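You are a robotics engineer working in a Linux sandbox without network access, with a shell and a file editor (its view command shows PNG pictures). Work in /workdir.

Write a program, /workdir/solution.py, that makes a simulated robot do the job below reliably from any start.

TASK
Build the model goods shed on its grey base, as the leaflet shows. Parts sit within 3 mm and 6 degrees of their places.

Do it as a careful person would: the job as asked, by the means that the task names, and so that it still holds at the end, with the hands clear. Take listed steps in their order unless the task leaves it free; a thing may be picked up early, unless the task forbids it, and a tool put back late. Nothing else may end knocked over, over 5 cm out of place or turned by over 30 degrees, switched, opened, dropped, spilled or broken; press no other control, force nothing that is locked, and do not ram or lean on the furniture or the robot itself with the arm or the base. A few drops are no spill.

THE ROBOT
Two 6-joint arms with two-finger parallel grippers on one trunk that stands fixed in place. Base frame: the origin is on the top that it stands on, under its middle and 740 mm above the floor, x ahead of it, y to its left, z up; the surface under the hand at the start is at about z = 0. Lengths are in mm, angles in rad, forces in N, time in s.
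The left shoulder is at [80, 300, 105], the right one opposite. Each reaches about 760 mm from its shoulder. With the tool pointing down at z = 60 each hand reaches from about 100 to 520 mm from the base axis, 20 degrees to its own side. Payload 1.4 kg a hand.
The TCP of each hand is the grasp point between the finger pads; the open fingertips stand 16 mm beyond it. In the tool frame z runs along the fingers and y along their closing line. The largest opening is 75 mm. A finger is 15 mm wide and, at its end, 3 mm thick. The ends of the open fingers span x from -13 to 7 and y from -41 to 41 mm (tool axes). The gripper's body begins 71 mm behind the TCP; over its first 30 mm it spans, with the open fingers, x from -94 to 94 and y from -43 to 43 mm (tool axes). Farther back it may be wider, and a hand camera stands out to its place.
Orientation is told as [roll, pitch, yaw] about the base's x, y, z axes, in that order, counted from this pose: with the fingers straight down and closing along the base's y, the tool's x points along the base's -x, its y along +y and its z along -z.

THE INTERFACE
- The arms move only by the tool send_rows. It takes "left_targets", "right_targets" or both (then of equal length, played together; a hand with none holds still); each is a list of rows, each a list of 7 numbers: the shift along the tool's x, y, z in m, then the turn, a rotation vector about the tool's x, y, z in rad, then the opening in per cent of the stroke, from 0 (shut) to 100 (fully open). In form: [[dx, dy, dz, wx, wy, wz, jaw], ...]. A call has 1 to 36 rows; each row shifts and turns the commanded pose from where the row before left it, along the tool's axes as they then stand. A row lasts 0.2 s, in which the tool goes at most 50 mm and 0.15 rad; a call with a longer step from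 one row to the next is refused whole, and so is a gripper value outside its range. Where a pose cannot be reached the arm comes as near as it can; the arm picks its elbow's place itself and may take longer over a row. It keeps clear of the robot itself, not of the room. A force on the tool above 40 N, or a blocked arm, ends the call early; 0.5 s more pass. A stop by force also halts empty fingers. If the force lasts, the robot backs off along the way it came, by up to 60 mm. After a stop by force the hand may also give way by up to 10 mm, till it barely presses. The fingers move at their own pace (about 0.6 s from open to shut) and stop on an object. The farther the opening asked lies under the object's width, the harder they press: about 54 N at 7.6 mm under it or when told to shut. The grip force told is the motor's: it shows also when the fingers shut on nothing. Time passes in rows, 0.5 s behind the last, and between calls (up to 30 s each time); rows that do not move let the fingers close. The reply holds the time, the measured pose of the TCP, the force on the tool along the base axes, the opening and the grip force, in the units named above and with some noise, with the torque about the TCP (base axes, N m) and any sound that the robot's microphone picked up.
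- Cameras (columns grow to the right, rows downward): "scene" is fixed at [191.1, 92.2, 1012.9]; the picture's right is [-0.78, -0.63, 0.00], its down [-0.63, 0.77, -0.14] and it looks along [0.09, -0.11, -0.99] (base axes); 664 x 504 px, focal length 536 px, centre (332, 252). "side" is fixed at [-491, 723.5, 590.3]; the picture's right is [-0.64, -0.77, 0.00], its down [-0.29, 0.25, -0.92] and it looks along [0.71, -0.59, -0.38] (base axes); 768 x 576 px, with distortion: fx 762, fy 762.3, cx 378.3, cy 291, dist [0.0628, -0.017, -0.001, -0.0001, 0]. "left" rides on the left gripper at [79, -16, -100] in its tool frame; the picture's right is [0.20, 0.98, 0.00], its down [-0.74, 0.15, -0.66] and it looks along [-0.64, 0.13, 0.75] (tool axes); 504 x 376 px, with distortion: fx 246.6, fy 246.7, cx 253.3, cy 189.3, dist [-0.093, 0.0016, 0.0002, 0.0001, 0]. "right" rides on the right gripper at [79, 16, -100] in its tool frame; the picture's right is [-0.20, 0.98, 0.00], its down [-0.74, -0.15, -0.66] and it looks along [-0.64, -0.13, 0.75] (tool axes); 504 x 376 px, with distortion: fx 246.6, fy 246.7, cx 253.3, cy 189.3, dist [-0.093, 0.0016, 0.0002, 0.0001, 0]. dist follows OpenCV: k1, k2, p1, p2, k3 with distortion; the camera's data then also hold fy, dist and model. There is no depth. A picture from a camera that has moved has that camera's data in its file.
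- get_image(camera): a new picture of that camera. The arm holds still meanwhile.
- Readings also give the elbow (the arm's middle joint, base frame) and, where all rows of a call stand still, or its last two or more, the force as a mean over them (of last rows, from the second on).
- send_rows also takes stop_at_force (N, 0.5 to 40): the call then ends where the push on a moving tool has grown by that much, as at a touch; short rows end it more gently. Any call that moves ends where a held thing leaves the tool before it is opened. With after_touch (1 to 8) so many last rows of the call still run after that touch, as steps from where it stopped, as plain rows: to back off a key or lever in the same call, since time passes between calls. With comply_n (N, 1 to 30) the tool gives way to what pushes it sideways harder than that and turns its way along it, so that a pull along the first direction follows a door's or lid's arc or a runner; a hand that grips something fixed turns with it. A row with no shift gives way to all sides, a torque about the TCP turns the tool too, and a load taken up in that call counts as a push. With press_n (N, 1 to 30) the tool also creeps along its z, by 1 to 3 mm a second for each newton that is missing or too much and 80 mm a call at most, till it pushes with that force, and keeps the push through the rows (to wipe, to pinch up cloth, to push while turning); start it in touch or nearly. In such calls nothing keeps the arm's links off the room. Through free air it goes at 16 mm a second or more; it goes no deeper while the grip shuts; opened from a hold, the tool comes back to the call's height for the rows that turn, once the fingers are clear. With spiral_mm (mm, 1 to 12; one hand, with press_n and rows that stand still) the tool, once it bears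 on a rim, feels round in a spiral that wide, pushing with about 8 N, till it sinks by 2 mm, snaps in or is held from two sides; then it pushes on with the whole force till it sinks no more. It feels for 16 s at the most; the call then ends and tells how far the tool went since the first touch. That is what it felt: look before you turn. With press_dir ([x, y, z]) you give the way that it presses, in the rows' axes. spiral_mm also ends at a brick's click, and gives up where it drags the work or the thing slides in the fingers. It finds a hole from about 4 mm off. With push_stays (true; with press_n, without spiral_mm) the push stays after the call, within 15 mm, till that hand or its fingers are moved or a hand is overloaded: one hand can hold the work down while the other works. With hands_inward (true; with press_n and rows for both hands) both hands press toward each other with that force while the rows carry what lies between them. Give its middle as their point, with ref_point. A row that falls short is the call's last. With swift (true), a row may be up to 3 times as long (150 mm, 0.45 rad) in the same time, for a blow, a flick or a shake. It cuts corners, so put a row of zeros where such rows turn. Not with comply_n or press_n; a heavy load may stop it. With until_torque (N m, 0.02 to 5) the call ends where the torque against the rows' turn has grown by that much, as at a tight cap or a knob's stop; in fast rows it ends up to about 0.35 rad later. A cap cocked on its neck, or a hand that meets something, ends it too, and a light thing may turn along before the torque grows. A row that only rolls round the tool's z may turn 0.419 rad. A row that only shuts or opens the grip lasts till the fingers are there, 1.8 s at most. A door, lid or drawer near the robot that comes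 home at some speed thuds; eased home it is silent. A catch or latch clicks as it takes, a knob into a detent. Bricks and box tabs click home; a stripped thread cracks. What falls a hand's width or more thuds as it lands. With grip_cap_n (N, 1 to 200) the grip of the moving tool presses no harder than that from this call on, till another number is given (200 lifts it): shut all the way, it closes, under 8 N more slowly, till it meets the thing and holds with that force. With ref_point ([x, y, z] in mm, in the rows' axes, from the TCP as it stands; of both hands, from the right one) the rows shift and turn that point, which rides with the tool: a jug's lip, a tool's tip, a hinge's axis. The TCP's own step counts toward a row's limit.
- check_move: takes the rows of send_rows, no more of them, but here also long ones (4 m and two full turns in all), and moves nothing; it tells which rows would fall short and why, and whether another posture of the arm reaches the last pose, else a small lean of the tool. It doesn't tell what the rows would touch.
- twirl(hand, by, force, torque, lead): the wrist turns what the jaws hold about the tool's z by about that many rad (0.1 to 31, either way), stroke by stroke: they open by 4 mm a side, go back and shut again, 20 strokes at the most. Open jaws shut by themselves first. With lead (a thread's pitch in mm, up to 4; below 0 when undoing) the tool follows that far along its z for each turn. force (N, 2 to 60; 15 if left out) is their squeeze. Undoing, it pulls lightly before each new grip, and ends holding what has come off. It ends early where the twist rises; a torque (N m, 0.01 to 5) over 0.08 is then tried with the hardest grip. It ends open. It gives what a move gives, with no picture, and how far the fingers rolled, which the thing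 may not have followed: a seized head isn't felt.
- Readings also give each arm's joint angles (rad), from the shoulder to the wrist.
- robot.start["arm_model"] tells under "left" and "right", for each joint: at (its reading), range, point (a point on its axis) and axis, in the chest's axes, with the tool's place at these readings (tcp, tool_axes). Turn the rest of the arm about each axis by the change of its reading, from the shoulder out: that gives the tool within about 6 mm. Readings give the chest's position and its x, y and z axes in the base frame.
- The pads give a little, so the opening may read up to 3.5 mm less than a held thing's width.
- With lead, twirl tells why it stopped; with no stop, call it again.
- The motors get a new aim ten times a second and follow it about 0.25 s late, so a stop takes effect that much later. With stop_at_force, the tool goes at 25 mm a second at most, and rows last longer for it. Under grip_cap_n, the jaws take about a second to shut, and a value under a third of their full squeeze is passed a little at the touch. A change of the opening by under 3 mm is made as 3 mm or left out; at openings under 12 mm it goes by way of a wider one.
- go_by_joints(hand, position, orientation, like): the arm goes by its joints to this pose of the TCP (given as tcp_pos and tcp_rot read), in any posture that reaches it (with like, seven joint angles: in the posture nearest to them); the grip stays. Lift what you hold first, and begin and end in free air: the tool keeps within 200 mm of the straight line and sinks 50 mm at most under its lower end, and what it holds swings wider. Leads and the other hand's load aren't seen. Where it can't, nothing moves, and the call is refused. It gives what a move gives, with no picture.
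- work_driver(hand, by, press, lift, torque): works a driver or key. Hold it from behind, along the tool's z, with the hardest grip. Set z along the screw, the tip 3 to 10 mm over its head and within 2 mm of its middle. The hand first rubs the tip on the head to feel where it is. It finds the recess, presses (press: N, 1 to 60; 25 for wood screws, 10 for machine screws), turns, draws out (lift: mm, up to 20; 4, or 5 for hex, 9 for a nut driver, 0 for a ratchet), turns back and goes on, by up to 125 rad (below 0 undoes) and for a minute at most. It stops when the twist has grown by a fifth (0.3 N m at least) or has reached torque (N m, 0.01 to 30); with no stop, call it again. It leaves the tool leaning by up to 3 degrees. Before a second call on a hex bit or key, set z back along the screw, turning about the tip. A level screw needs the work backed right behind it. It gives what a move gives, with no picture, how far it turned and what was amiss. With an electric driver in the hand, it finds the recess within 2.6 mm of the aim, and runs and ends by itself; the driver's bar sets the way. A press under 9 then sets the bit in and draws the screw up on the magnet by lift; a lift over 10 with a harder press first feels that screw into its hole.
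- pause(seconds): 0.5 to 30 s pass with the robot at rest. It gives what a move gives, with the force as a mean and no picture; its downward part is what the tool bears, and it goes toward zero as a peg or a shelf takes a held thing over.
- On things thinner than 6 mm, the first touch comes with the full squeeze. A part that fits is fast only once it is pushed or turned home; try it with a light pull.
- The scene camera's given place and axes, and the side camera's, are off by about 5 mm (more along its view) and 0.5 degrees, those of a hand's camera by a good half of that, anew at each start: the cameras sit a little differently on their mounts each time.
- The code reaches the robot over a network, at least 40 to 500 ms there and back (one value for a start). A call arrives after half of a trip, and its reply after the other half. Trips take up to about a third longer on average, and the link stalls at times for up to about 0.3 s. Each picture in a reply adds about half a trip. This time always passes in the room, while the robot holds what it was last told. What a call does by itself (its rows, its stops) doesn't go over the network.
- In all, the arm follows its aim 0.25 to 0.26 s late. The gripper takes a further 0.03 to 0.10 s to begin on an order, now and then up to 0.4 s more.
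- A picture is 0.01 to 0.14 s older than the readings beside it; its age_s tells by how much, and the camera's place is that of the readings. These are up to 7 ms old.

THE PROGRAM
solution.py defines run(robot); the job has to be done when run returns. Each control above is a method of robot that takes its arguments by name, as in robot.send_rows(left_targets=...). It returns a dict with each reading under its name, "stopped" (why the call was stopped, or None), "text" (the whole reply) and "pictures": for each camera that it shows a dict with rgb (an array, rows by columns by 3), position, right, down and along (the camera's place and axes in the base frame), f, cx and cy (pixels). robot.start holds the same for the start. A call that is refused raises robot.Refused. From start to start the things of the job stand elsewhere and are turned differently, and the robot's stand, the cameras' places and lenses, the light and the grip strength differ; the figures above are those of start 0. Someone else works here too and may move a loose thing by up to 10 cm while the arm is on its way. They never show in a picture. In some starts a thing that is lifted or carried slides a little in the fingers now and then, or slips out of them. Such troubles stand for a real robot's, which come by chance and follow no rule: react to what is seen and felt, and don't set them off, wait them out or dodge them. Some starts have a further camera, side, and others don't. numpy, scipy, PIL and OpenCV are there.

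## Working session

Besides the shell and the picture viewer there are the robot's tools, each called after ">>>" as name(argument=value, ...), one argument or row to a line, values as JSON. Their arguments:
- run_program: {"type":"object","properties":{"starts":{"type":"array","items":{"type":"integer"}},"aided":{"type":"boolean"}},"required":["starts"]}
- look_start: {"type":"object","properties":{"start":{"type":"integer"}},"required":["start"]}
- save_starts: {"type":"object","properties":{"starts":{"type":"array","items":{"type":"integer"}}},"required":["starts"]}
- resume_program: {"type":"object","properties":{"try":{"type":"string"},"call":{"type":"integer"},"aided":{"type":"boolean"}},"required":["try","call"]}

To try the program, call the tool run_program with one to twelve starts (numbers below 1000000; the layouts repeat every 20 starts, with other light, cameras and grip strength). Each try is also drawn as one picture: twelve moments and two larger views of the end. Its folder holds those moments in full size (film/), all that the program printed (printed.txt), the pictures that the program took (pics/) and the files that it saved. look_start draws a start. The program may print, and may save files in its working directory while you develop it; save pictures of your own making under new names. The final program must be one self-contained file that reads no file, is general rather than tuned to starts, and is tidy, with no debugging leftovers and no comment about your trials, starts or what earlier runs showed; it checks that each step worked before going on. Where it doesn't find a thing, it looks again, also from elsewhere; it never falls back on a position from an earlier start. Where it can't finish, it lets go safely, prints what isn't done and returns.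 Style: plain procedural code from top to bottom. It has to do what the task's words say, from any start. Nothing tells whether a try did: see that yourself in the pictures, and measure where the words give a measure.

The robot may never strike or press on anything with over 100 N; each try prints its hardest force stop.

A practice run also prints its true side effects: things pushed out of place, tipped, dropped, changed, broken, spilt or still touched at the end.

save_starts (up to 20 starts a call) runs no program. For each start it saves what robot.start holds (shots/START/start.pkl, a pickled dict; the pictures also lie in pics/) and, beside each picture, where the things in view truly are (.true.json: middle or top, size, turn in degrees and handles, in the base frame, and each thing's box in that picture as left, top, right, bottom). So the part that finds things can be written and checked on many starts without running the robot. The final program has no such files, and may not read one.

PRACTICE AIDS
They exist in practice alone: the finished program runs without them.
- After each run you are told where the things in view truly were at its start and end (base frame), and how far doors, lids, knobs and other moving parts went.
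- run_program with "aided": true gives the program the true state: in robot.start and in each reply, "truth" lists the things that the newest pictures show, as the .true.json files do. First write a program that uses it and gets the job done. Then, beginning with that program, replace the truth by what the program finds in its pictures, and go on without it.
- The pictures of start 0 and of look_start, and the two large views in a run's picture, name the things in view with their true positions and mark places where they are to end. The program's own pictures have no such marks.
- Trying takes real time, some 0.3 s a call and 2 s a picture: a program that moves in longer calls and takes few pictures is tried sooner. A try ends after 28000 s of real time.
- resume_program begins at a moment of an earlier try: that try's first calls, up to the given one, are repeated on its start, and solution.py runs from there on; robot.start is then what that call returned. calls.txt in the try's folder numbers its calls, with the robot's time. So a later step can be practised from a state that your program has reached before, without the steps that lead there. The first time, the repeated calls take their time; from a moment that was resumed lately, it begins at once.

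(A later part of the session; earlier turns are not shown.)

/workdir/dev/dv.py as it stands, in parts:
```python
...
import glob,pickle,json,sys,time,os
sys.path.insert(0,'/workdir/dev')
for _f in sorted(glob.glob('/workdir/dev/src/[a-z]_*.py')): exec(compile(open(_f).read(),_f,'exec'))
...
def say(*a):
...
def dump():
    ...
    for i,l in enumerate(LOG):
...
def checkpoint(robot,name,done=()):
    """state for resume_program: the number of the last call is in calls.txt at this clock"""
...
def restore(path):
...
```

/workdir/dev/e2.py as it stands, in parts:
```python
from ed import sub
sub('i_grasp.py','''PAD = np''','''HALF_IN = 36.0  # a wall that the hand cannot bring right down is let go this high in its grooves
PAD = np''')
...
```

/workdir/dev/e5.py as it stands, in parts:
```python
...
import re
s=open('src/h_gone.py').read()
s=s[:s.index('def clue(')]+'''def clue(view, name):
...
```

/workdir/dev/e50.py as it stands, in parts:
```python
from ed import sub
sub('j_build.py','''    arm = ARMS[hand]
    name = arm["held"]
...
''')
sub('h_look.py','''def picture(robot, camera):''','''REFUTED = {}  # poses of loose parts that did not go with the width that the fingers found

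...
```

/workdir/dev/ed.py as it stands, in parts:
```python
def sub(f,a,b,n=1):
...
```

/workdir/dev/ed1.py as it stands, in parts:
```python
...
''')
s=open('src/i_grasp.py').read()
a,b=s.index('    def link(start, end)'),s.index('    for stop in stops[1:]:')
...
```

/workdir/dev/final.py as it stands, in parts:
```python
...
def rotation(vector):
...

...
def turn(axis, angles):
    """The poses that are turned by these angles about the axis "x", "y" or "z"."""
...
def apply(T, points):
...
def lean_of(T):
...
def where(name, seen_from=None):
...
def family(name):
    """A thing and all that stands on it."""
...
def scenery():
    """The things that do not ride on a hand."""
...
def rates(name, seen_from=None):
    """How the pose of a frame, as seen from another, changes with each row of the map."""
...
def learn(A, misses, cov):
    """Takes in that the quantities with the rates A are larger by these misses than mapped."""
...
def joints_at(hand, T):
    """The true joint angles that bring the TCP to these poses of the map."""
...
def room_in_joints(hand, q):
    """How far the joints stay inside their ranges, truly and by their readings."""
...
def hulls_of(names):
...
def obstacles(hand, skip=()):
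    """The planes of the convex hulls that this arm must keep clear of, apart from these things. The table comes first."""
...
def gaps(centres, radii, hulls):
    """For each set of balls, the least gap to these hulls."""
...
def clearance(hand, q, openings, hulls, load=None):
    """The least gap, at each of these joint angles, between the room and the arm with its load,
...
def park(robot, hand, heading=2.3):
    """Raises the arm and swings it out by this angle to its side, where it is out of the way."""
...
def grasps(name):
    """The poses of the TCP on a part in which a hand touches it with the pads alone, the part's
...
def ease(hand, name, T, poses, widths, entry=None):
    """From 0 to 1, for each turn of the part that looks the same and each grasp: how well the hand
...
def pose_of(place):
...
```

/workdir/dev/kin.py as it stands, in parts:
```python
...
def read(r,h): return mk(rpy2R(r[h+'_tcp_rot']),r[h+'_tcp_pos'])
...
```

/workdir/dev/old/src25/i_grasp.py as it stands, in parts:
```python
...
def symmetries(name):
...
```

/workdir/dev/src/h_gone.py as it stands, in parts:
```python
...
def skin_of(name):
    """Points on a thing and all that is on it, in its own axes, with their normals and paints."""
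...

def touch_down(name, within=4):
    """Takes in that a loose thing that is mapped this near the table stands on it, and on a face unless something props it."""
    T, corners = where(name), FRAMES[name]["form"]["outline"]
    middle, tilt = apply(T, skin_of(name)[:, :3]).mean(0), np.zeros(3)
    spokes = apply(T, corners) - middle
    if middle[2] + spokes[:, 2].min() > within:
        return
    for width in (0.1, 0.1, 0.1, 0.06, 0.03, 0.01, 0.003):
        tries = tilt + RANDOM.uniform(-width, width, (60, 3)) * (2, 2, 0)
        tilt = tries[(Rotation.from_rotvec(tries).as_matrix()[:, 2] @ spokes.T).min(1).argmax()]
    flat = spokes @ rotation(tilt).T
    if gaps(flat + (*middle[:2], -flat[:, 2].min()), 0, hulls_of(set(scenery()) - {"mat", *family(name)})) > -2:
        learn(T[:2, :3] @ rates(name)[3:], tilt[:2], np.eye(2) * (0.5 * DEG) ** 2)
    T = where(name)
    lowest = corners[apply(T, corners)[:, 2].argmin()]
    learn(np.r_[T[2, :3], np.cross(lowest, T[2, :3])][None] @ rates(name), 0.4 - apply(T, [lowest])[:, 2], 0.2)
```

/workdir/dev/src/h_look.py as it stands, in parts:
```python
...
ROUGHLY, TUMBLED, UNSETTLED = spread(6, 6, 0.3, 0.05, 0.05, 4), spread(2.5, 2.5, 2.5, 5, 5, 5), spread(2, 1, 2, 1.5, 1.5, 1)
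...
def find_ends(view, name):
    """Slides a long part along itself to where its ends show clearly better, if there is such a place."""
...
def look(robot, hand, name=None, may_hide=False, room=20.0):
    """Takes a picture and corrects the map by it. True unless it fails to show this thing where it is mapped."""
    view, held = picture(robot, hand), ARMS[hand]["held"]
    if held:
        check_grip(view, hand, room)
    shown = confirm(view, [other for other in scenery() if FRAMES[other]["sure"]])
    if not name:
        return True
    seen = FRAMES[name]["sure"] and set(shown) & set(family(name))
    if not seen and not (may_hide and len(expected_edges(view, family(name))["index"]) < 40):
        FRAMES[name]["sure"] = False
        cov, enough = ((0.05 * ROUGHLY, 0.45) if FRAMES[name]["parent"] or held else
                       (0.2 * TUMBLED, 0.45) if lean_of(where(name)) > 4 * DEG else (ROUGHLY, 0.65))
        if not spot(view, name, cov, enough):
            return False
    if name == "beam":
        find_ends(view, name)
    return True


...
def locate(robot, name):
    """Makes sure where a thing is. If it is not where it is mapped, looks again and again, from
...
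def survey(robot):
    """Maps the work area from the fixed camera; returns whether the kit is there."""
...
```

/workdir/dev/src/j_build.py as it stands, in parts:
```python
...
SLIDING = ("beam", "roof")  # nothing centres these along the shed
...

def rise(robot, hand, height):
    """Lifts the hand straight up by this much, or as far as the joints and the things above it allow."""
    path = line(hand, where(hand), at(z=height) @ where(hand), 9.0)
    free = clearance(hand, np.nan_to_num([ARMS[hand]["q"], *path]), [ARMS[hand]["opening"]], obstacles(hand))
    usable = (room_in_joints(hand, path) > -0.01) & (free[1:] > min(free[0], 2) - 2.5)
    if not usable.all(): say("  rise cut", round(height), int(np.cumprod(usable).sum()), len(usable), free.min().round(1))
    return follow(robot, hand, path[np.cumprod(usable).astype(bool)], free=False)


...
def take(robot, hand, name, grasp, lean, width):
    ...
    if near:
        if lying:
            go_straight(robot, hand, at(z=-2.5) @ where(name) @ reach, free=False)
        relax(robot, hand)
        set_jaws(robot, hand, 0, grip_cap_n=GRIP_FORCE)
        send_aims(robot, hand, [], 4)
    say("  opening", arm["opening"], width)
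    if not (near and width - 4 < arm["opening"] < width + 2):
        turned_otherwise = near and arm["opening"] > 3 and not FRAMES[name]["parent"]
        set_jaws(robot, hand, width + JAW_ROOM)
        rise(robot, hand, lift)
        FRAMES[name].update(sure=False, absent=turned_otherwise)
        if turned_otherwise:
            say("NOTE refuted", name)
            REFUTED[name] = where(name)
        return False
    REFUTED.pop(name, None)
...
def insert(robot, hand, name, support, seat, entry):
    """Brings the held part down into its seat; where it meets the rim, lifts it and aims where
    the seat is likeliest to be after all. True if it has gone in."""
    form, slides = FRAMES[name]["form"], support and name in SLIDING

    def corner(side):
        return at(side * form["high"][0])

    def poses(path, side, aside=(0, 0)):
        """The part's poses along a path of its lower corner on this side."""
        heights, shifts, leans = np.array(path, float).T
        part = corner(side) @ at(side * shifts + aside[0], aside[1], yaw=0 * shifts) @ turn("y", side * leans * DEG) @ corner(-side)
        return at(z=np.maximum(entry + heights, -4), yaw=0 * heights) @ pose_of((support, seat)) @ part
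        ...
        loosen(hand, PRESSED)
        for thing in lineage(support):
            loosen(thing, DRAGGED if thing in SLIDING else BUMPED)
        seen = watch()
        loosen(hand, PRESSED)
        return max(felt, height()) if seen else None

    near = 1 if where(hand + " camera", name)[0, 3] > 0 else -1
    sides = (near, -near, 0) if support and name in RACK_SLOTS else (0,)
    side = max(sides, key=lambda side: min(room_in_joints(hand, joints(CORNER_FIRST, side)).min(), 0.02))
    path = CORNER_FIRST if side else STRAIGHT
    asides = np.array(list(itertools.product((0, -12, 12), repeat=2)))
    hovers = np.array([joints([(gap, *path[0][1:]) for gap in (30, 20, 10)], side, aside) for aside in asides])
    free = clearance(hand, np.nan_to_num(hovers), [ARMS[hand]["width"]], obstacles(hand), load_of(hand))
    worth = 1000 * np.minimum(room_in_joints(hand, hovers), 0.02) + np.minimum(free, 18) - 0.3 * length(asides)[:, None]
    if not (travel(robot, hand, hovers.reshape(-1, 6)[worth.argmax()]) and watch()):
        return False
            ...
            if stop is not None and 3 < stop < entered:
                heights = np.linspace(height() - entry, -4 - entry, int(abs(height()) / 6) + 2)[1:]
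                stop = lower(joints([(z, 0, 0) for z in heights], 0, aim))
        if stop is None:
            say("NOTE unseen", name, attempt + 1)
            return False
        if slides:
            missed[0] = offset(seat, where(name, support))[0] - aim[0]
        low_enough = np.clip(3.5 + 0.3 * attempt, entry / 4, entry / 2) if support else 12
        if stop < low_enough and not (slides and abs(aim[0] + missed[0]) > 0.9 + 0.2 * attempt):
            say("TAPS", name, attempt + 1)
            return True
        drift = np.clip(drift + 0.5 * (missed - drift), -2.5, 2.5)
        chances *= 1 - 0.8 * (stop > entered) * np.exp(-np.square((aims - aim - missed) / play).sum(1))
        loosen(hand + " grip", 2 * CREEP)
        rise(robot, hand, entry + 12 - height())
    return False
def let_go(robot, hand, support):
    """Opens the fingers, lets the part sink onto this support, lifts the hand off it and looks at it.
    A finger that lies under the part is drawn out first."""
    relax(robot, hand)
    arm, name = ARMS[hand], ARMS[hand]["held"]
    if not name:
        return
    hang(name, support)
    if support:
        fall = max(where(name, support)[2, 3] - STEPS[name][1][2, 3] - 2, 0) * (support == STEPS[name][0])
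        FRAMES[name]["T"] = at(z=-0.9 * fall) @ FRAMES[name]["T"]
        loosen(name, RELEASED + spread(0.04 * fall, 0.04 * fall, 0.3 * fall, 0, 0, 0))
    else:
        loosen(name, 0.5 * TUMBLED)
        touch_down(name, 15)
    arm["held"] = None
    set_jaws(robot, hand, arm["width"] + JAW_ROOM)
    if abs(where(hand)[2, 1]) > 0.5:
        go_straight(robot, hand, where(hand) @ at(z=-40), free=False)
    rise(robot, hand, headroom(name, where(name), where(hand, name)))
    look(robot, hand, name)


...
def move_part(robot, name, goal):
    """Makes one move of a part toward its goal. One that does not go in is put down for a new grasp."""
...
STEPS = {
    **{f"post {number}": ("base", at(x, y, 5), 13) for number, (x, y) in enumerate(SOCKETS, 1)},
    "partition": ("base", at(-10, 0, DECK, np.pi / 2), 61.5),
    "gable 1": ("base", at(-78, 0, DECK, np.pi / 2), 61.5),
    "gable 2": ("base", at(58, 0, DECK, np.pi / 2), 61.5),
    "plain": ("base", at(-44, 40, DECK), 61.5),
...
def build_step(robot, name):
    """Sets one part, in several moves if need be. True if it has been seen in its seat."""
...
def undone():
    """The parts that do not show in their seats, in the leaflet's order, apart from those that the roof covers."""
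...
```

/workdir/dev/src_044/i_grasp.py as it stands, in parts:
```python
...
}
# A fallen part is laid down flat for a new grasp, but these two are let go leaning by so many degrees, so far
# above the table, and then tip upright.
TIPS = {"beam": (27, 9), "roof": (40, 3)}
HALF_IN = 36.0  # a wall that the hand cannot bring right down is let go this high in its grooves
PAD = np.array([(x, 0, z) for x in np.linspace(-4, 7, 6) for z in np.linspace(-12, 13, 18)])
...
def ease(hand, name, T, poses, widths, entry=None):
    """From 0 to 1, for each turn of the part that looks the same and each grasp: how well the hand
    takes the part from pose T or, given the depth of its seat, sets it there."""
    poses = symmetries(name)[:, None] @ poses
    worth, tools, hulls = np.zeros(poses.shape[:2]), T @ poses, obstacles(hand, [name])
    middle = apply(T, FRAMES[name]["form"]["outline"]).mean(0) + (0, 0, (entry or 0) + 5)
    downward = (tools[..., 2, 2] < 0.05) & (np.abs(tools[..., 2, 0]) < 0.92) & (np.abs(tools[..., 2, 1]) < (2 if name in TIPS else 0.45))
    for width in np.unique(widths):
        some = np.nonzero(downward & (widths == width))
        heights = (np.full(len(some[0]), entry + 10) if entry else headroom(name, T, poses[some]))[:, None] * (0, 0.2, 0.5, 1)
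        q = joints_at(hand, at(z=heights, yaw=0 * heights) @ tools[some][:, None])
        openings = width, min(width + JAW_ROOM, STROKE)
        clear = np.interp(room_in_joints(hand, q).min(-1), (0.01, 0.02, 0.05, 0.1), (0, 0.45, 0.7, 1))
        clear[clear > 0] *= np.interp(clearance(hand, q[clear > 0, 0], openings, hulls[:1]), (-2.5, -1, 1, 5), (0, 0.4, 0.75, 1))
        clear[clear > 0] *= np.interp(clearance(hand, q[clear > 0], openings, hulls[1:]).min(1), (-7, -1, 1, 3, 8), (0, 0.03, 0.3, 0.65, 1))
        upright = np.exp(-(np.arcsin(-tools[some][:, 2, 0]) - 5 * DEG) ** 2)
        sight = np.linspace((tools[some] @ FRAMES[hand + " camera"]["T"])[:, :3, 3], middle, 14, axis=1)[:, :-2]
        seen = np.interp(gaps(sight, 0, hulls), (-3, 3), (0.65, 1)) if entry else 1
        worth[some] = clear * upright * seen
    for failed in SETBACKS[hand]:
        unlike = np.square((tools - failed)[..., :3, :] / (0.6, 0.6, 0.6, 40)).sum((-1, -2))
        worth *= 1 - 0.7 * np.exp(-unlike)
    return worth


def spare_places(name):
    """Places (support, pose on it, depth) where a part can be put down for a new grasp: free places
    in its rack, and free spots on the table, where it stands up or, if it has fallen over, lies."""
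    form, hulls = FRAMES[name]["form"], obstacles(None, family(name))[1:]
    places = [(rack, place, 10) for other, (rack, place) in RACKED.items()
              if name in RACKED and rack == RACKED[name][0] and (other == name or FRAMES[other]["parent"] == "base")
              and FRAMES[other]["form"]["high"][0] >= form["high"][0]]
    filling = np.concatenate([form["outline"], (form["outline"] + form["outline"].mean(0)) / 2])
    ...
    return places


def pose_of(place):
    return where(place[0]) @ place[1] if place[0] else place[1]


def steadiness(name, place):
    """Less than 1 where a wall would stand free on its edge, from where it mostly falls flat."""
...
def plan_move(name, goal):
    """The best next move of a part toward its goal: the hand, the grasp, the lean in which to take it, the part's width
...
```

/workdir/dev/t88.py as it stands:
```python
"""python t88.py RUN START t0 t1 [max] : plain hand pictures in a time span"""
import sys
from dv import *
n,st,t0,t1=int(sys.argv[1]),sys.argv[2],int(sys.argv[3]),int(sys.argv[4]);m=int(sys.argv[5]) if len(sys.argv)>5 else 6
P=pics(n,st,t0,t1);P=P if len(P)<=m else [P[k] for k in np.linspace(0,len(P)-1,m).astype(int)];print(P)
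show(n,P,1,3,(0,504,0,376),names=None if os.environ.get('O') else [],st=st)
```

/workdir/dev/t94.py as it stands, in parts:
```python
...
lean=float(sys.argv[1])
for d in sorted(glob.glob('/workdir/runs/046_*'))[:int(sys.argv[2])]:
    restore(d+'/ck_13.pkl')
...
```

```bash
cd /workdir/dev; cat > e51.py <<'EOF'
from ed import sub
s=open('src/h_gone.py').read()
i=s.index('def touch_down')
s=s[:i]+'''def touch_down(name, level=0.0):
    """Takes in that a loose thing that is mapped near this level rests on it, and on a face unless something props it."""
    T, corners = where(name), FRAMES[name]["form"]["outline"]
    middle, tilt = apply(T, skin_of(name)[:, :3]).mean(0), np.zeros(3)
    spokes = apply(T, corners) - middle
    for width in (0.1, 0.1, 0.1, 0.06, 0.03, 0.01, 0.003):
        tries = tilt + RANDOM.uniform(-width, width, (60, 3)) * (2, 2, 0)
        tilt = tries[(Rotation.from_rotvec(tries).as_matrix()[:, 2] @ spokes.T).min(1).argmax()]
    flat, height = spokes @ rotation(tilt).T, middle[2] + spokes[:, 2].min() - level
    others = hulls_of(set(scenery()) - {"mat", *family(name)})
    if height < 15 and gaps(flat + (*middle[:2], level - flat[:, 2].min()), 0, others) > -2:
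        learn(T[:2, :3] @ rates(name)[3:], tilt[:2], np.eye(2) * (0.5 * DEG) ** 2)
    elif height > 4:
        return
    T = where(name)
    lowest = corners[apply(T, corners)[:, 2].argmin()]
    learn(np.r_[T[2, :3], np.cross(lowest, T[2, :3])][None] @ rates(name), level + 0.4 - apply(T, [lowest])[:, 2], 0.2)
'''
open('src/h_gone.py','w').write(s)
sub('j_build.py','''    if support:
        fall =''','''    if is_seat(name, support):
        fall =''')
sub('j_build.py','''        touch_down(name, 15)
''','''        touch_down(name, FRAMES[support]["form"]["high"][2] if support else 0)
''')
sub('j_build.py','''def rise(robot, hand, height):''','''def is_seat(name, support):
    """Whether a part goes into this support, and does not just lie on it."""
    return support is not None and (name in RACKED or support == STEPS[name][0])


def rise(robot, hand, height):''')
sub('j_build.py','''    form, slides = FRAMES[name]["form"], support and name in SLIDING
''','''    form, enters = FRAMES[name]["form"], is_seat(name, support)
    slides = enters and name in SLIDING
''')
sub('j_build.py','''(near, -near, 0) if support and name in RACK_SLOTS''','''(near, -near, 0) if enters and name in RACK_SLOTS''')
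sub('j_build.py','''entry / 4, entry / 2) if support else 12''','''entry / 4, entry / 2) if enters else 12''')
sub('j_build.py','''near and arm["opening"] > 3 and not FRAMES[name]["parent"]''','''near and arm["opening"] > 3 and (name in LOOSE or not FRAMES[name]["parent"])''')
sub('h_look.py','''    if name == "beam":
        find_ends(view, name)
''','''    if lean_of(where(name)) > 4 * DEG and not FRAMES[name]["parent"]:
        touch_down(name)
    if name == "beam":
        find_ends(view, name)
''')
sub('i_grasp.py','''# A fallen part is laid down flat for a new grasp, but these two are let go leaning by so many degrees, so far
# above the table, and then tip upright.
TIPS = {"beam": (27, 9), "roof": (40, 3)}
''','''# A fallen part is laid down flat for a new grasp, but these two are let go leaning by this, and then tip upright.
TIPS = {"beam": 19 * DEG, "roof": 40 * DEG}
''')
sub('i_grasp.py','''    downward = (tools[..., 2, 2] < 0.05) & (np.abs(tools[..., 2, 0]) < 0.92) & (np.abs(tools[..., 2, 1]) < (2 if name in TIPS else 0.45))
''','''    rolls = name in TIPS and lean_of(T) > 10 * DEG
    downward = (tools[..., 2, 2] < 0.05) & (np.abs(tools[..., 2, 0]) < 0.92) & (np.abs(tools[..., 2, 1]) < (2 if rolls else 0.45))
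''')
s=open('src/i_grasp.py').read()
i,j=s.index('def spare_places'),s.index('def pose_of')
s=s[:i]+'''def strewn_poses(name, area, level, lean):
    """Random poses in which a part rests on a level within this area, leaning by this to either side."""
    spots = RANDOM.uniform(*area, (3000, 2))
    poses = at(*spots.T, yaw=RANDOM.uniform(-np.pi, np.pi, len(spots))) @ turn("x", RANDOM.choice((-lean, lean), len(spots)))
    poses[:, 2, 3] = level - apply(poses[0], FRAMES[name]["form"]["outline"])[:, 2].min()
    return poses


def perches(rack):
    """Places for the beam on top of a rack, with one end standing out so that a finger has room under it."""
    form, outline = FRAMES[rack]["form"], FORMS["beam"]["outline"]
    poses = strewn_poses("beam", (form["low"][:2] + 15, form["high"][:2] - 15), form["high"][2], TIPS["beam"])
    overhang = gaps(apply(poses, [FORMS["beam"]["high"]]), 0, form["hulls"])
    free = gaps(apply(where(rack) @ poses, outline), 0, obstacles(None, ["beam", rack])[1:])
    return [(rack, T, 4) for T in poses[(overhang > 25) & (free > 10)][:60]]


def spare_places(name):
    """Places (support, pose on it, depth) where a part can be put down for a new grasp: free places
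    in or on the racks, and free spots on the table, where it stands up or, if it has fallen over, lies."""
    form, hulls, fallen = FRAMES[name]["form"], obstacles(None, family(name))[1:], lean_of(where(name)) > 30 * DEG
    places = [(rack, place, 10) for other, (rack, place) in RACKED.items()
              if name in RACKED and rack == RACKED[name][0] and (other == name or FRAMES[other]["parent"] == "base")
              and FRAMES[other]["form"]["high"][0] >= form["high"][0]]
    if fallen and name == "beam":
        places += perches("wall rack") + perches("post rack")
    filling = np.concatenate([form["outline"], (form["outline"] + form["outline"].mean(0)) / 2])
    area = np.clip(where("mat")[:2, 3] + [(-200, -310), (250, 310)], (150, -900), (500, 900))
    for lean, height in [(0, 0), (TIPS["roof"], 3) if name == "roof" else (90 * DEG, 0)][:1 + fallen]:
        poses = strewn_poses(name, area, height, lean)
        free, count = gaps(apply(poses, filling), 0, hulls), 40 if lean else 5 + 50 // len(symmetries(name))
        ample = 25 if steadiness(name, (None, poses[0])) == 1 else 70
        places += [(None, poses[k], 8 if height else 4) for k in np.argsort(-np.minimum(free, ample), kind="stable")[:count] if free[k] > 8]
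    return places


'''+s[j:]
open('src/i_grasp.py','w').write(s)
EOF
PYTHONPATH=. python e51.py
cat > main_beam2.py <<'EOF'
import sys; sys.path.insert(0,'/workdir/dev')
from dv import *
import dv
RESUME=None
PART,LABEL,TRIALS='beam','ridge beam',3
ARMED=[]
class Dropper:
    """opens the jaws once on the way"""
    def __init__(s,r): s.r=r;s.rng=np.random.default_rng(int(os.getcwd().split('start')[-1].split('_')[0]))
    def __getattr__(s,k): return getattr(s.r,k)
    def get_image(s,**k):
        r=s.r.get_image(**k);t=r.get('truth') or []
        t=[x for x in (t.get('things',[]) if isinstance(t,dict) else t) if isinstance(x,dict) and x.get('name')==LABEL]
        if t and s.on and PART in FRAMES:
            T=where(PART);f=FRAMES[PART]['form'];c=apply(T,[(f['low']+f['high'])/2])[0]
            say('  TRUTH',t[0]['centre'],t[0]['yaw'],t[0]['tilt'],'off',(c-t[0]['centre']).round(),round((np.degrees(np.arctan2(T[1,0],T[0,0]))-t[0]['yaw']+90)%180-90),'lean',round(lean_of(T)/DEG))
        return r
    on=False
    def send_rows(s,**k):
        for h in HANDS:
            rows=k.get(h+'_targets')
            if rows and ARMS[h]['held'] in ARMED and len(rows)>=12 and sys._getframe(3).f_code.co_name=='pass_through':
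                    s.on=True;ARMED.remove(ARMS[h]['held']);j=int(s.rng.integers(1,max(min(len(rows)-6,27),2)));rows=rows[:j+2];say('NOTE DROP TEST',ARMS[h]['held'],j)
                    for r in rows[j:]: r[6]=min(100,(ARMS[h]['width']+14)/.75)
                    r=s.r.send_rows(**{h+'_targets':rows+[[0]*6+[rows[-1][6]]]*2+[[0]*7]*5});r['stopped']='test';return r
        return s.r.send_rows(**k)
def run(robot):
  robot=Dropper(robot)
  try:
    if RESUME: restore(RESUME[0])
    else:
        survey(robot);[locate(robot,n) for n in ("post rack", "wall rack", *LOOSE)]
        while undone()[0]!=PART:
            n=undone()[0];checkpoint(robot,n)
            if not build_step(robot,n): return
        checkpoint(robot,PART)
    home=(None,where(PART),4)
    for k in range(TRIALS):
        ARMED[:]=[PART]
        if k: move_part(robot,PART,home)
        ok=build_step(robot,PART);say('NOTE TRIAL',k,ok);print('trial',k,ok)
        if not ok: break
    [park(robot,h) for h in HANDS]
  finally: dump()
EOF
cp main_beam2.py ../solution.py; OMP_NUM_THREADS=1 python - <<'EOF'
import os;os.chdir('/workdir/dev')
from dv import *
import time
restore('/workdir/runs/046_start5003/ck_13.pkl')
put('beam',at(400,150,5,0.4)@turn('x',90*DEG),0.01*TUMBLED);t=time.time();plan_move('beam',STEPS['beam']);print(time.time()-t)
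EOF
```

```text
STEP beam left 0.0 tilt -30 lean 2 [35.25 11.69  7.5 ] 15 0.4 None [194.15 117.86   5.  ] 90
plan_move beam -> True 35.6s
35.61590766906738
```

```bash
cd /workdir/dev; OMP_NUM_THREADS=1 python - <<'EOF'
from dv import *
import time
for st,p in (('5003',(480,60)),('5001',(480,120)),('5002',(430,150))):
  restore(f'/workdir/runs/046_start{st}/ck_13.pkl')
  put('beam',at(*p,5,1.2)@turn('x',90*DEG),0.01*TUMBLED);t=time.time();plan_move('beam',STEPS['beam'])
EOF
```

```text
STEP beam left 0.0 tilt 0 lean 0 [24.  13.5  7.5] 15 0.46 None [378.34 -32.85   5.  ] 90
plan_move beam -> True 34.1s
STEP beam left 0.05 tilt 20 lean 0 [-37.38  12.69   7.5 ] 15 0.44 post rack [-23.4   26.44  15.33] 19
plan_move beam -> True 38.7s
STEP beam left 0.02 tilt 10 lean 0 [-29.66  13.29   7.5 ] 15 0.43 wall rack [ 31.07 -64.22  15.33] 19
plan_move beam -> True 43.3s
```

```bash
cd /workdir/dev; cat > t95.py <<'EOF'
from dv import *
import time,glob
for d in sorted(glob.glob('/workdir/runs/046_*'))[2:]:
  restore(d+'/ck_13.pkl')
  put('beam',at(480,60,5,1.2)@turn('x',90*DEG),0.01*TUMBLED)
  poses,widths,firm=grasps('beam')
  E=lambda T,e=None:np.array([ease(h,'beam',T,poses,widths,e) for h in HANDS]).max(1)
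  here=E(where('beam'));goal=E(pose_of(STEPS['beam']),12);res=[]
  for pl in perches('wall rack')+perches('post rack'):
    a=(here*E(pose_of(pl),4)*firm).max()
    if a>0.03: res.append((round(a,2),round((E(pose_of(pl))*goal*firm).max(),2),pl[0][0]))
  print(d[-4:],'here',here.max().round(2),len(res),[(float(a),float(b),c) for a,b,c in sorted(res,key=lambda r:-r[0]*r[1])[:3]],flush=True)
EOF
OMP_NUM_THREADS=1 python t95.py
```

```text
5003 here 0.78 0 []
5004 here 0.44 2 [(0.06, 0.27, 'p'), (0.03, 0.24, 'p')]
5005 here 0.84 6 [(0.18, 0.42, 'p'), (0.16, 0.35, 'p'), (0.12, 0.46, 'w')]
5007 here 0.37 0 []
5009 here 0.78 6 [(0.15, 0.61, 'p'), (0.16, 0.36, 'w'), (0.09, 0.45, 'p')]
5014 here 0.64 2 [(0.15, 0.16, 'p'), (0.23, 0.1, 'w')]
5015 here 0.43 0 []
5019 here 0.71 4 [(0.16, 0.5, 'w'), (0.14, 0.47, 'p'), (0.1, 0.47, 'p')]
```

```bash
cd /workdir/dev; cat > e52.py <<'EOF'
from ed import sub
s=open('src/i_grasp.py').read()
i,j=s.index('def strewn_poses'),s.index('def spare_places')
s=s[:i]+'''def strewn_poses(name, area, level, leans):
    """Random poses in which a part rests on a level within this area, with one of these leans to either side."""
    spots = RANDOM.uniform(*area, (3000, 2))
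    poses = at(*spots.T, yaw=RANDOM.uniform(-np.pi, np.pi, len(spots))) @ turn("x", RANDOM.choice(leans, len(spots)))
    poses[:, 2, 3] = level - apply(poses[0], FRAMES[name]["form"]["outline"])[:, 2].min()
    return poses


def perches(rack):
    """Places for the beam on top of a rack, with one end standing out so that a finger has room under it."""
    form, places = FRAMES[rack]["form"], []
    poses = strewn_poses("beam", (form["low"][:2] + 15, form["high"][:2] - 15), form["high"][2], [TIPS["beam"]])
    poses = poses[gaps(apply(where(rack) @ poses, FORMS["beam"]["outline"]), 0, obstacles(None, ["beam", rack])[1:]) > 10]
    for hand, end, facing in itertools.product(HANDS, (-68, 68), (0, np.pi)):
        q = joints_at(hand, where(rack) @ poses @ at(end, 0, 7.5) @ turn("x", -90 * DEG) @ turn("z", facing) @ DOWN @ at(z=-11))
        room = np.minimum(50 * room_in_joints(hand, q), clearance(hand, np.nan_to_num(q), [30], obstacles(hand, ["beam"])[1:]))
        places += [(rack, poses[k], 4) for k in np.argsort(-room)[:3] if room[k] > 0]
    return places


'''+s[j:]
open('src/i_grasp.py','w').write(s)
sub('i_grasp.py','strewn_poses(name, area, height, lean)','strewn_poses(name, area, height, (-lean, lean))')
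sub('i_grasp.py','with one of these leans to either side','with one of these leans')
EOF
PYTHONPATH=. python e52.py; OMP_NUM_THREADS=1 python t95.py
```

```text
5003 here 0.78 0 []
5004 here 0.44 0 []
5005 here 0.84 20 [(0.24, 0.46, 'w'), (0.2, 0.48, 'w'), (0.15, 0.61, 'p')]
5007 here 0.37 0 []
5009 here 0.78 6 [(0.18, 0.52, 'w'), (0.19, 0.28, 'w'), (0.21, 0.22, 'w')]
5014 here 0.64 7 [(0.17, 0.48, 'w'), (0.12, 0.61, 'w'), (0.12, 0.37, 'w')]
5015 here 0.43 3 [(0.05, 0.55, 'p'), (0.05, 0.46, 'p'), (0.05, 0.29, 'p')]
5019 here 0.71 8 [(0.16, 0.5, 'w'), (0.13, 0.51, 'w'), (0.26, 0.2, 'w')]
```

>>> run_program(
  starts=[23005,23007],
  aided=true,
)

```text
start 23005: the program ran to its end; ended at 2086 s after 723 calls; force stops 0; side effects: none; picture: runs/048_start23005/film.png
truly, at the start (base frame, mm): goods shed base middle [322.0, -41.0, 10.0], turned -160.0 degrees; grooved timber post middle [260.0, -227.0, 41.0], turned -90.0 degrees; grooved timber post middle [260.0, -275.0, 41.0], turned -90.0 degrees; grooved timber post middle [260.0, -323.0, 41.0], turned -90.0 degrees; grooved timber post middle [310.0, -227.0, 41.0], turned -90.0 degrees; grooved timber post middle [310.0, -275.0, 41.0], turned -90.0 degrees; grooved timber post middle [310.0, -323.0, 41.0], turned -90.0 degrees; door panel middle [261.0, 127.0, 35.0], turned -90.0 degrees; window panel middle [307.0, 127.0, 35.0], turned -90.0 degrees; window panel middle [353.0, 127.0, 35.0], turned -90.0 degrees; plain brick panel middle [399.0, 127.0, 35.0], turned -90.0 degrees; plastered partition middle [261.0, 217.0, 50.0], turned -90.0 degrees; brick gable middle [330.0, 217.0, 50.0], turned -90.0 degrees; brick gable middle [400.0, 217.0, 50.0], turned -90.0 degrees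; ridge beam middle [547.0, 249.0, 8.0], turned 23.0 degrees; slate roof middle [431.0, -304.0, 26.0], turned -90.0 degrees
truly, at the end (base frame, mm): goods shed base middle [322.0, -41.0, 10.0], turned -160.0 degrees; grooved timber post middle [345.0, -75.0, 42.0], turned 20.0 degrees; grooved timber post middle [253.0, -24.0, 42.0], turned -70.0 degrees; grooved timber post middle [281.0, -99.0, 42.0], turned 110.0 degrees; grooved timber post middle [382.0, 23.0, 42.0], turned -70.0 degrees; grooved timber post middle [409.0, -52.0, 42.0], turned 110.0 degrees; grooved timber post middle [318.0, 0.0, 42.0], turned 110.0 degrees; door panel middle [350.0, 11.0, 49.0], turned -160.0 degrees; window panel middle [313.0, -87.0, 49.0], turned -160.0 degrees; window panel middle [285.0, -12.0, 49.0], turned -160.0 degrees; plain brick panel middle [377.0, -64.0, 49.0], turned 20.0 degrees; plastered partition middle [331.0, -38.0, 64.0], turned -70.0 degrees; brick gable middle [395.0, -14.0, 64.0], turned -70.0 degrees; brick gable middle [267.0, -62.0, 64.0], turned 111.0 degrees; ridge beam middle [295.0, 170.0, 19.0], turned -83.0 degrees; slate roof middle [431.0, -304.0, 26.0], turned -90.0 degrees
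trial 0 True
trial 1 False

start 23007: the program ran to its end; ended at 4876 s after 1633 calls; force stops 0; side effects: none; picture: runs/048_start23007/film.png
truly, at the start (base frame, mm): goods shed base middle [259.0, 3.0, 10.0], turned -76.0 degrees; grooved timber post middle [260.0, -177.0, 41.0], turned -90.0 degrees; grooved timber post middle [260.0, -225.0, 41.0], turned -90.0 degrees; grooved timber post middle [260.0, -273.0, 41.0], turned -90.0 degrees; grooved timber post middle [310.0, -177.0, 41.0], turned -90.0 degrees; grooved timber post middle [310.0, -225.0, 41.0], turned -90.0 degrees; grooved timber post middle [310.0, -273.0, 41.0], turned -90.0 degrees; door panel middle [261.0, 177.0, 35.0], turned -90.0 degrees; window panel middle [307.0, 177.0, 35.0], turned -90.0 degrees; window panel middle [353.0, 177.0, 35.0], turned -90.0 degrees; plain brick panel middle [399.0, 177.0, 35.0], turned -90.0 degrees; plastered partition middle [261.0, 267.0, 50.0], turned -90.0 degrees; brick gable middle [330.0, 267.0, 50.0], turned -90.0 degrees; brick gable middle [400.0, 267.0, 50.0], turned -90.0 degrees; ridge beam middle [476.0, 180.0, 8.0], turned 97.0 degrees; slate roof middle [423.0, -244.0, 26.0], turned -90.0 degrees
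truly, at the end (base frame, mm): goods shed base middle [254.0, 17.0, 10.0], turned -80.0 degrees; grooved timber post middle [291.0, 34.0, 42.0], turned -80.0 degrees; grooved timber post middle [225.0, -47.0, 42.0], turned 11.0 degrees; grooved timber post middle [304.0, -33.0, 42.0], turned -80.0 degrees; grooved timber post middle [200.0, 87.0, 42.0], turned -80.0 degrees; grooved timber post middle [279.0, 101.0, 42.0], turned -170.0 degrees; grooved timber post middle [212.0, 20.0, 42.0], turned 100.0 degrees; door panel middle [206.0, 54.0, 49.0], turned -80.0 degrees; window panel middle [297.0, 1.0, 49.0], turned -79.0 degrees; window panel middle [218.0, -13.0, 49.0], turned -80.0 degrees; plain brick panel middle [285.0, 68.0, 49.0], turned -80.0 degrees; plastered partition middle [252.0, 27.0, 64.0], turned 9.0 degrees; brick gable middle [239.0, 94.0, 64.0], turned -170.0 degrees; brick gable middle [265.0, -40.0, 64.0], turned 9.0 degrees; ridge beam middle [252.0, 26.0, 106.0], turned 101.0 degrees; slate roof middle [401.0, -283.0, 26.0], turned -83.0 degrees
trial 0 True
trial 1 True
trial 2 True
```

```bash
cd /workdir; g(){ awk '/DROP TEST/{f=1} f' runs/$1/say.txt | grep -e STEP -e 'NOTE [^s]' -e ' opening' -e DRAG $2 | grep -v 'DRAG.*None' | sed 's/  */ /g; s/\] \[[^]]*\]$/]/; s/array//' | cut -c1-${3:-92}; }; g 048_start23005; echo; g 048_start23007 | head -64
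```

```text
[813] NOTE DROP TEST beam 13
[816] NOTE dropped beam [420.67 56.53 158.49] test
[857] STEP beam right 0.35 tilt 20 lean 0 [21.62 -0. 20.19] 10 0.58 base [-10. 0. 98.] 0
[870] NOTE ends -19.5
[872] STEP beam right 0.23 tilt 40 lean 0 [-23.32 0. 17.84] 10 0.62 base [-10. 0. 98.] 0
[879] opening 9.0 10
[942] NOTE TRIAL 0 True
[942] STEP beam left 0.32 tilt 30 lean 0 [-17.25 0. 19.19] 10 0.59 None [541.37 252.34 -0.19
[966] opening 8.6 10
[969] NOTE DROP TEST beam 6
[972] NOTE dropped beam [323.17 -28.18 175.77] test
[1138] STEP beam left 0.09 tilt 27 lean 0 [-62.25 9.96 7.5 ] 15 0.47 wall rack [-62.47 -63.8
[1159] opening 13.7 15
[1200] STEP beam right 0.52 tilt 0 lean 0 [-42. 0. 17.] 10 0.61 base [-10. 0. 98.] 0
[1475] NOTE TRIAL 1 False

[668] NOTE DROP TEST beam 16
[671] NOTE dropped beam [255.06 15.45 139.65] test
[734] STEP beam right 0.01 tilt 10 lean 0 [-19.34 -13.29 7.5 ] 15 0.45 None [412.44 -32.84 5
[747] NOTE ends 24.0
[761] opening 13.9 15
[794] STEP beam right 0.06 tilt 10 lean 0 [ 65.66 -13.29 7.5 ] 15 0.37 wall rack [58.46 63.2
[809] opening 13.9 15
[831] STEP beam left 0.61 tilt 10 lean 0 [40.35 0. 16.86] 10 0.62 base [-10. 0. 98.] 0
[845] opening 8.9 10
[891] NOTE TRIAL 0 True
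[892] STEP beam left 0.5 tilt 10 lean 0 [21.66 0. 20.79] 10 0.54 None [475.41 181.52 -0.12] 
[901] opening 8.9 10
[903] NOTE DROP TEST beam 1
[905] NOTE dropped beam [252.21 14.08 142.4 ] test
[1013] STEP beam left 0.38 tilt 10 lean 0 [15.35 0. 16.86] 10 0.68 base [-10. 0. 98.] 0
[1039] opening 8.9 10
[1149] NOTE ends 13.5
[1195] STEP beam left 0.65 tilt 10 lean 0 [22.35 0. 16.86] 10 0.66 base [-10. 0. 98.] 0
[1209] opening 8.9 10
[1241] NOTE ends 24.0
[1246] NOTE ends 9.0
[1258] STEP beam right 0.5 tilt 10 lean 0 [19. -0. 18.83] 10 0.62 base [-10. 0. 98.] 0
[1274] opening 8.9 10
[1312] NOTE TRIAL 1 True
[1312] STEP beam left 0.5 tilt 10 lean 0 [21.66 0. 20.79] 10 0.54 None [475.41 181.52 -0.12]
[1323] opening 8.9 10
[1325] NOTE DROP TEST beam 14
[1329] NOTE dropped beam [449.14 146.49 58.04] test
[1435] DRAG beam 0.0 0.83 ('left', ([-20.71, -77.27, 0. ]))
[1515] STEP beam left 0.5 tilt 10 lean 0 [21.66 0. 20.79] 10 0.54 base [-10. 0. 98.] 0
[1527] opening 13.9 10
[1528] NOTE refuted beam
[1608] DRAG beam 0.0 0.87 ('left', ([-20.71, -77.27, 0. ]))
[1703] STEP beam left 0.37 tilt 10 lean 0 [-26.34 0. 20.79] 10 0.54 base [-10. 0. 98.] 0
[1730] STEP beam left 0.21 tilt 10 lean 0 [39.66 0. 20.79] 10 0.5 base [-10. 0. 98.] 0
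[1751] opening 13.9 10
[1752] NOTE refuted beam
[1818] DRAG beam 0.0 0.87 ('left', ([-20.71, -77.27, 0. ]))
[1915] DRAG beam 0.0 0.87 ('left', ([ -0., -80., 0.]))
[2053] DRAG beam 0.0 0.78 ('left', ([ -0., -120., 0.]))
[2169] DRAG beam 0.0 0.03 ('left', ([-40., 0., 0.]))
[2263] STEP beam right 0.32 tilt 30 lean 0 [-25.25 0. 19.19] 10 0.57 base [-10. 0. 98.] 0
[2437] STEP beam right 0.47 tilt 10 lean 0 [21.66 0. 20.79] 10 0.54 base [-10. 0. 98.] 0
[2465] opening 12.5 10
[2467] NOTE refuted beam
[2600] STEP beam left 0.02 tilt 1 lean 0 [ 68. -13.5 7.5] 15 0.39 post rack [-21.71 6.42 15.
[2629] opening 12.9 15
[2667] STEP beam right 0.63 tilt 13 lean 0 [33.65 -0. 16.86] 10 0.64 base [-10. 0. 98.] 0
[2750] STEP beam right 0.1 tilt -10 lean 0 [-14.66 0. 20.79] 10 0.54 None [408.57 1.91 0. ] 
[2999] DRAG beam 0.0 0.44 ('right', ([ 0., 40., 0.]))
[3139] STEP beam right 0.07 tilt 8 lean 0 [-68. 13.5 7.5] 15 0.39 wall rack [ 53.6 -50.41 15
[3191] STEP beam right 0.03 tilt -2 lean 0 [-44.34 13.29 7.5 ] 15 0.4 wall rack [56.41 56.36
[3212] opening 13.9 15
[3227] NOTE unseen or blocked beam 1
[3229] NOTE aside beam
[3281] NOTE unseen or blocked beam 2
[3289] NOTE aside beam
[3308] NOTE aside beam
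[3332] NOTE unseen or blocked beam 2
[3334] NOTE aside beam
[3413] STEP beam right 0.48 tilt 10 lean 0 [-21.66 0. 20.79] 10 0.54 base [-10. 0. 98.] 0
[3429] opening 13.9 10
[3431] NOTE refuted beam
[3508] STEP beam right 0.06 tilt 0 lean 0 [ 68. -13.5 7.5] 15 0.39 wall rack [ 48.88 -54.1 1
```

```bash
cd /workdir; grep -c TRUTH runs/048_start23007/say.txt; awk -F'[][]' '$2>=1329 && $2<=1760' runs/048_start23007/say.txt | grep -e TRUTH -e judged -e found -e STEP| sed 's/  */ /g; s/array//g' | cut -c1-170 | head -40
```

```text
273
[1337] TRUTH [399.0, 103.0, 13.0] -52.0 89 off [50. 44. 53.] -30 lean 1
[1344] TRUTH [399.0, 103.0, 13.0] -52.0 89 off [50. 44. 53.] -30 lean 1
[1347] found beam [(1.22, ([395., 106., 5.]), ([0.22, 0.22, 0.95])), (1.1, ([406., 106., 9.]), ([-0.81, -0.53, 0.24])), (1.08, ([401., 90., 17.]), ([ 0.83, 0.5 , -0.24]))
[1353] TRUTH [399.0, 103.0, 13.0] -52.0 89 off [-2. 4. -1.] -2 lean 18
[1356] found beam [(2.26, ([396., 106., 6.]), ([ 0.85, 0.52, -0. ])), (2.19, ([404., 100., 16.]), ([-0.09, -0.05, -0.99])), (1.77, ([399., 103., 4.]), ([0.22, 0.1 , 0.97]
[1362] TRUTH [399.0, 103.0, 13.0] -52.0 89 off [ 3. 7. -7.] -7 lean 90
[1366] found beam [(2.41, ([421., 89., 6.]), ([-0.82, -0.57, 0. ])), (2.33, ([422., 69., 4.]), ([0.26, 0.13, 0.96])), (2.29, ([421., 77., 15.]), ([-0.25, -0.18, -0.95])),
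[1366] judged [420.53 88.34 4.97] [-0.81 -0.58 -0. ] [0. 0.76] [0. 0.73] [0. 0.67] [420.53 88.34 4.97] [-0.81 -0.58 -0. ]
[1367] judged [422.77 71.89 1.64] [ 0.01 -0.01 1. ] [0. 0.39] [0. 0.32] [0. 0.57] [422.77 71.89 1.64] [ 0.01 -0.01 1. ]
[1367] judged [418.48 75.98 15.35] [-0. -0. -1.] [0. 0.31] [0. 0.34] [0. 0.62] [418.48 75.98 15.35] [-0. -0. -1.]
[1367] judged [415.82 70.97 5.47] [ 0.81 0.58 -0.01] [0. 0.54] [0. 0.46] [0. 0.19] [415.82 70.97 5.47] [ 0.81 0.58 -0.01]
[1368] judged [449.45 147.08 58.18] [-0.03 0.01 1. ] [0. 0.] [0. 0.02] [0. 0.04] [449.45 147.08 58.18] [-0.03 0.01 1. ]
[1381] TRUTH [399.0, 103.0, 13.0] -52.0 89 off [ 16. -19. -7.] -3 lean 90
[1386] found beam [(2.47, ([379., 121., 11.]), ([0.81, 0.58, 0.08])), (2.43, ([386., 135., 9.]), ([-0.83, -0.55, 0.11])), (2.3, ([375., 133., 6.]), ([0.08, 0.04, 1. ])), 
[1387] judged [378.82 119.25 14.97] [0.79 0.61 0.11] [0.2 0.04 0.71] [0.3 0.05 0.46] [0.13 0.38 0.24] [378.82 119.25 14.97] [0.79 0.61 0.11]
[1388] judged [389.42 134.74 7.95] [-0.86 -0.51 0.07] [0.75 0.23 0.11] [0.5 0.19 0.09] [0.66 0.27 0.06] [389.42 134.74 7.95] [-0.86 -0.51 0.07]
[1389] judged [374.94 133.91 10.27] [ 0.15 -0.03 0.99] [0.66 0.31 0.41] [0.42 0.22 0.38] [0.29 0.59 0.53] [374.94 133.91 10.27] [ 0.15 -0.03 0.99]
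[1390] judged [385.54 123.81 21.91] [-0.22 -0.07 -0.97] [0.6 0.35 0.26] [0.51 0.27 0.19] [0.31 0.61 0.5 ] [385.54 123.81 21.91] [-0.22 -0.07 -0.97]
[1391] judged [448.36 145.86 60.76] [ 0.01 -0.03 1. ] [0.19 0. 0.04] [0.15 0.02 0.06] [ 0.35 -0. 0.03] [448.36 145.86 60.76] [ 0.01 -0.03 1. ]
[1398] TRUTH [399.0, 103.0, 13.0] -52.0 89 off [-14. 23. -1.] -2 lean 85
[1404] found beam [(2.74, ([419., 67., 12.]), ([ 0.74, 0.56, -0.38])), (2.56, ([424., 80., 8.]), ([-0.74, -0.59, 0.31])), (2.48, ([425., 71., 15.]), ([-0.26, -0.17, -0.95
[1405] judged [418.23 66.64 7. ] [ 0.81 0.58 -0. ] [0.51 0.14 0.07] [0.44 0.12 0.11] [0.18 0.29 0.09] [418.23 66.64 7. ] [ 0.81 0.58 -0. ]
[1405] judged [424.06 81.18 7.47] [-0.81 -0.59 0. ] [0.72 0.16 0.31] [0.6 0.15 0.26] [0.67 0.18 0.12] [424.06 81.18 7.47] [-0.81 -0.59 0. ]
[1406] judged [424.08 70.85 15.66] [-0.06 -0.05 -1. ] [0.38 0.2 0.14] [0.34 0.18 0.1 ] [0.65 0.4 0.11] [424.08 70.85 15.66] [-0.06 -0.05 -1. ]
[1407] judged [421.85 69.22 1.61] [0.13 0.09 0.99] [0.33 0.13 0.06] [0.32 0.15 0.12] [0.54 0.3 0.03] [421.85 69.22 1.61] [0.13 0.09 0.99]
[1408] judged [448.48 144.31 59.96] [-0.07 0.12 0.99] [0. 0.02 0.08] [0.01 0.03 0.07] [ 0.05 -0.1 0.21] [448.48 144.31 59.96] [-0.07 0.12 0.99]
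[1422] TRUTH [399.0, 103.0, 13.0] -52.0 89 off [ 25. -32. -4.] -2 lean 112
[1428] found beam [(2.65, ([408., 102., 12.]), ([-0.79, -0.59, -0.13])), (2.64, ([392., 102., 10.]), ([0.79, 0.59, 0.17])), (2.21, ([393., 109., 6.]), ([0.14, 0.01, 0.99]
[1428] judged [404.73 107.34 13.32] [-0.79 -0.61 0.03] [1. 0.84 0.79] [0.96 0.77 0.8 ] [0.86 0.5 0.85] [404.73 107.34 13.32] [-0.79 -0.61 0.03]
[1429] judged [391.87 101.21 11.31] [0.78 0.61 0.12] [0.96 0.31 0.28] [0.81 0.36 0.35] [0.31 0.02 0.44] [391.87 101.21 11.31] [0.78 0.61 0.12]
[1429] judged [393.76 106.59 4.14] [0.09 0.03 1. ] [0.59 0.29 0.17] [0.61 0.2 0.23] [ 0.67 -0. 0.13] [393.76 106.59 4.14] [0.09 0.03 1. ]
[1430] judged [405.36 99.69 18.22] [-0.23 -0.16 -0.96] [0.64 0.17 0.15] [0.52 0.15 0.1 ] [ 0.83 0.17 -0.18] [405.36 99.69 18.22] [-0.23 -0.16 -0.96]
[1431] judged [448.28 147.93 57.38] [-0.03 0.12 0.99] [0.05 0.07 0. ] [0.06 0.04 0. ] [-0.03 -0.01 -0.19] [448.28 147.93 57.38] [-0.03 0.12 0.99]
[1431] judged [404.13 107.92 13.42] [-0.79 -0.61 0.03] [0.99 0.82 0.79] [0.93 0.76 0.8 ] [0.86 0.5 0.85] [404.13 107.92 13.42] [-0.79 -0.61 0.03]
[1432] judged [392.93 99.4 13.74] [ 0.79 0.61 -0.02] [0.96 0.34 0.58] [0.83 0.47 0.57] [0.56 0.38 0.59] [392.93 99.4 13.74] [ 0.79 0.61 -0.02]
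[1432] judged [397.58 104.15 4.95] [0.1 0.01 0.99] [0.69 0.19 0.26] [0.59 0.24 0.26] [ 0.85 -0.11 0.22] [397.58 104.15 4.95] [0.1 0.01 0.99]
[1433] judged [399.1 103.11 20.76] [-0.05 0.06 -1. ] [0.56 0.57 0.15] [0.46 0.46 0.2 ] [0.13 0.26 0.03] [399.1 103.11 20.76] [-0.05 0.06 -1. ]
[1450] TRUTH [399.0, 103.0, 13.0] -52.0 89 off [-0. -0. 1.] -1 lean 88
[1452] TRUTH [399.0, 103.0, 13.0] -52.0 89 off [-1. -0. 1.] -1 lean 88
[1468] TRUTH [398.0, 96.0, 13.0] -52.0 89 off [-20. -71. 1.] -1 lean 88
```

```bash
cd /workdir/dev; OMP_NUM_THREADS=1 python t88.py 48 23007 1345 1520 6
```

```text
[199, 201, 203, 206, 209, 212]
```

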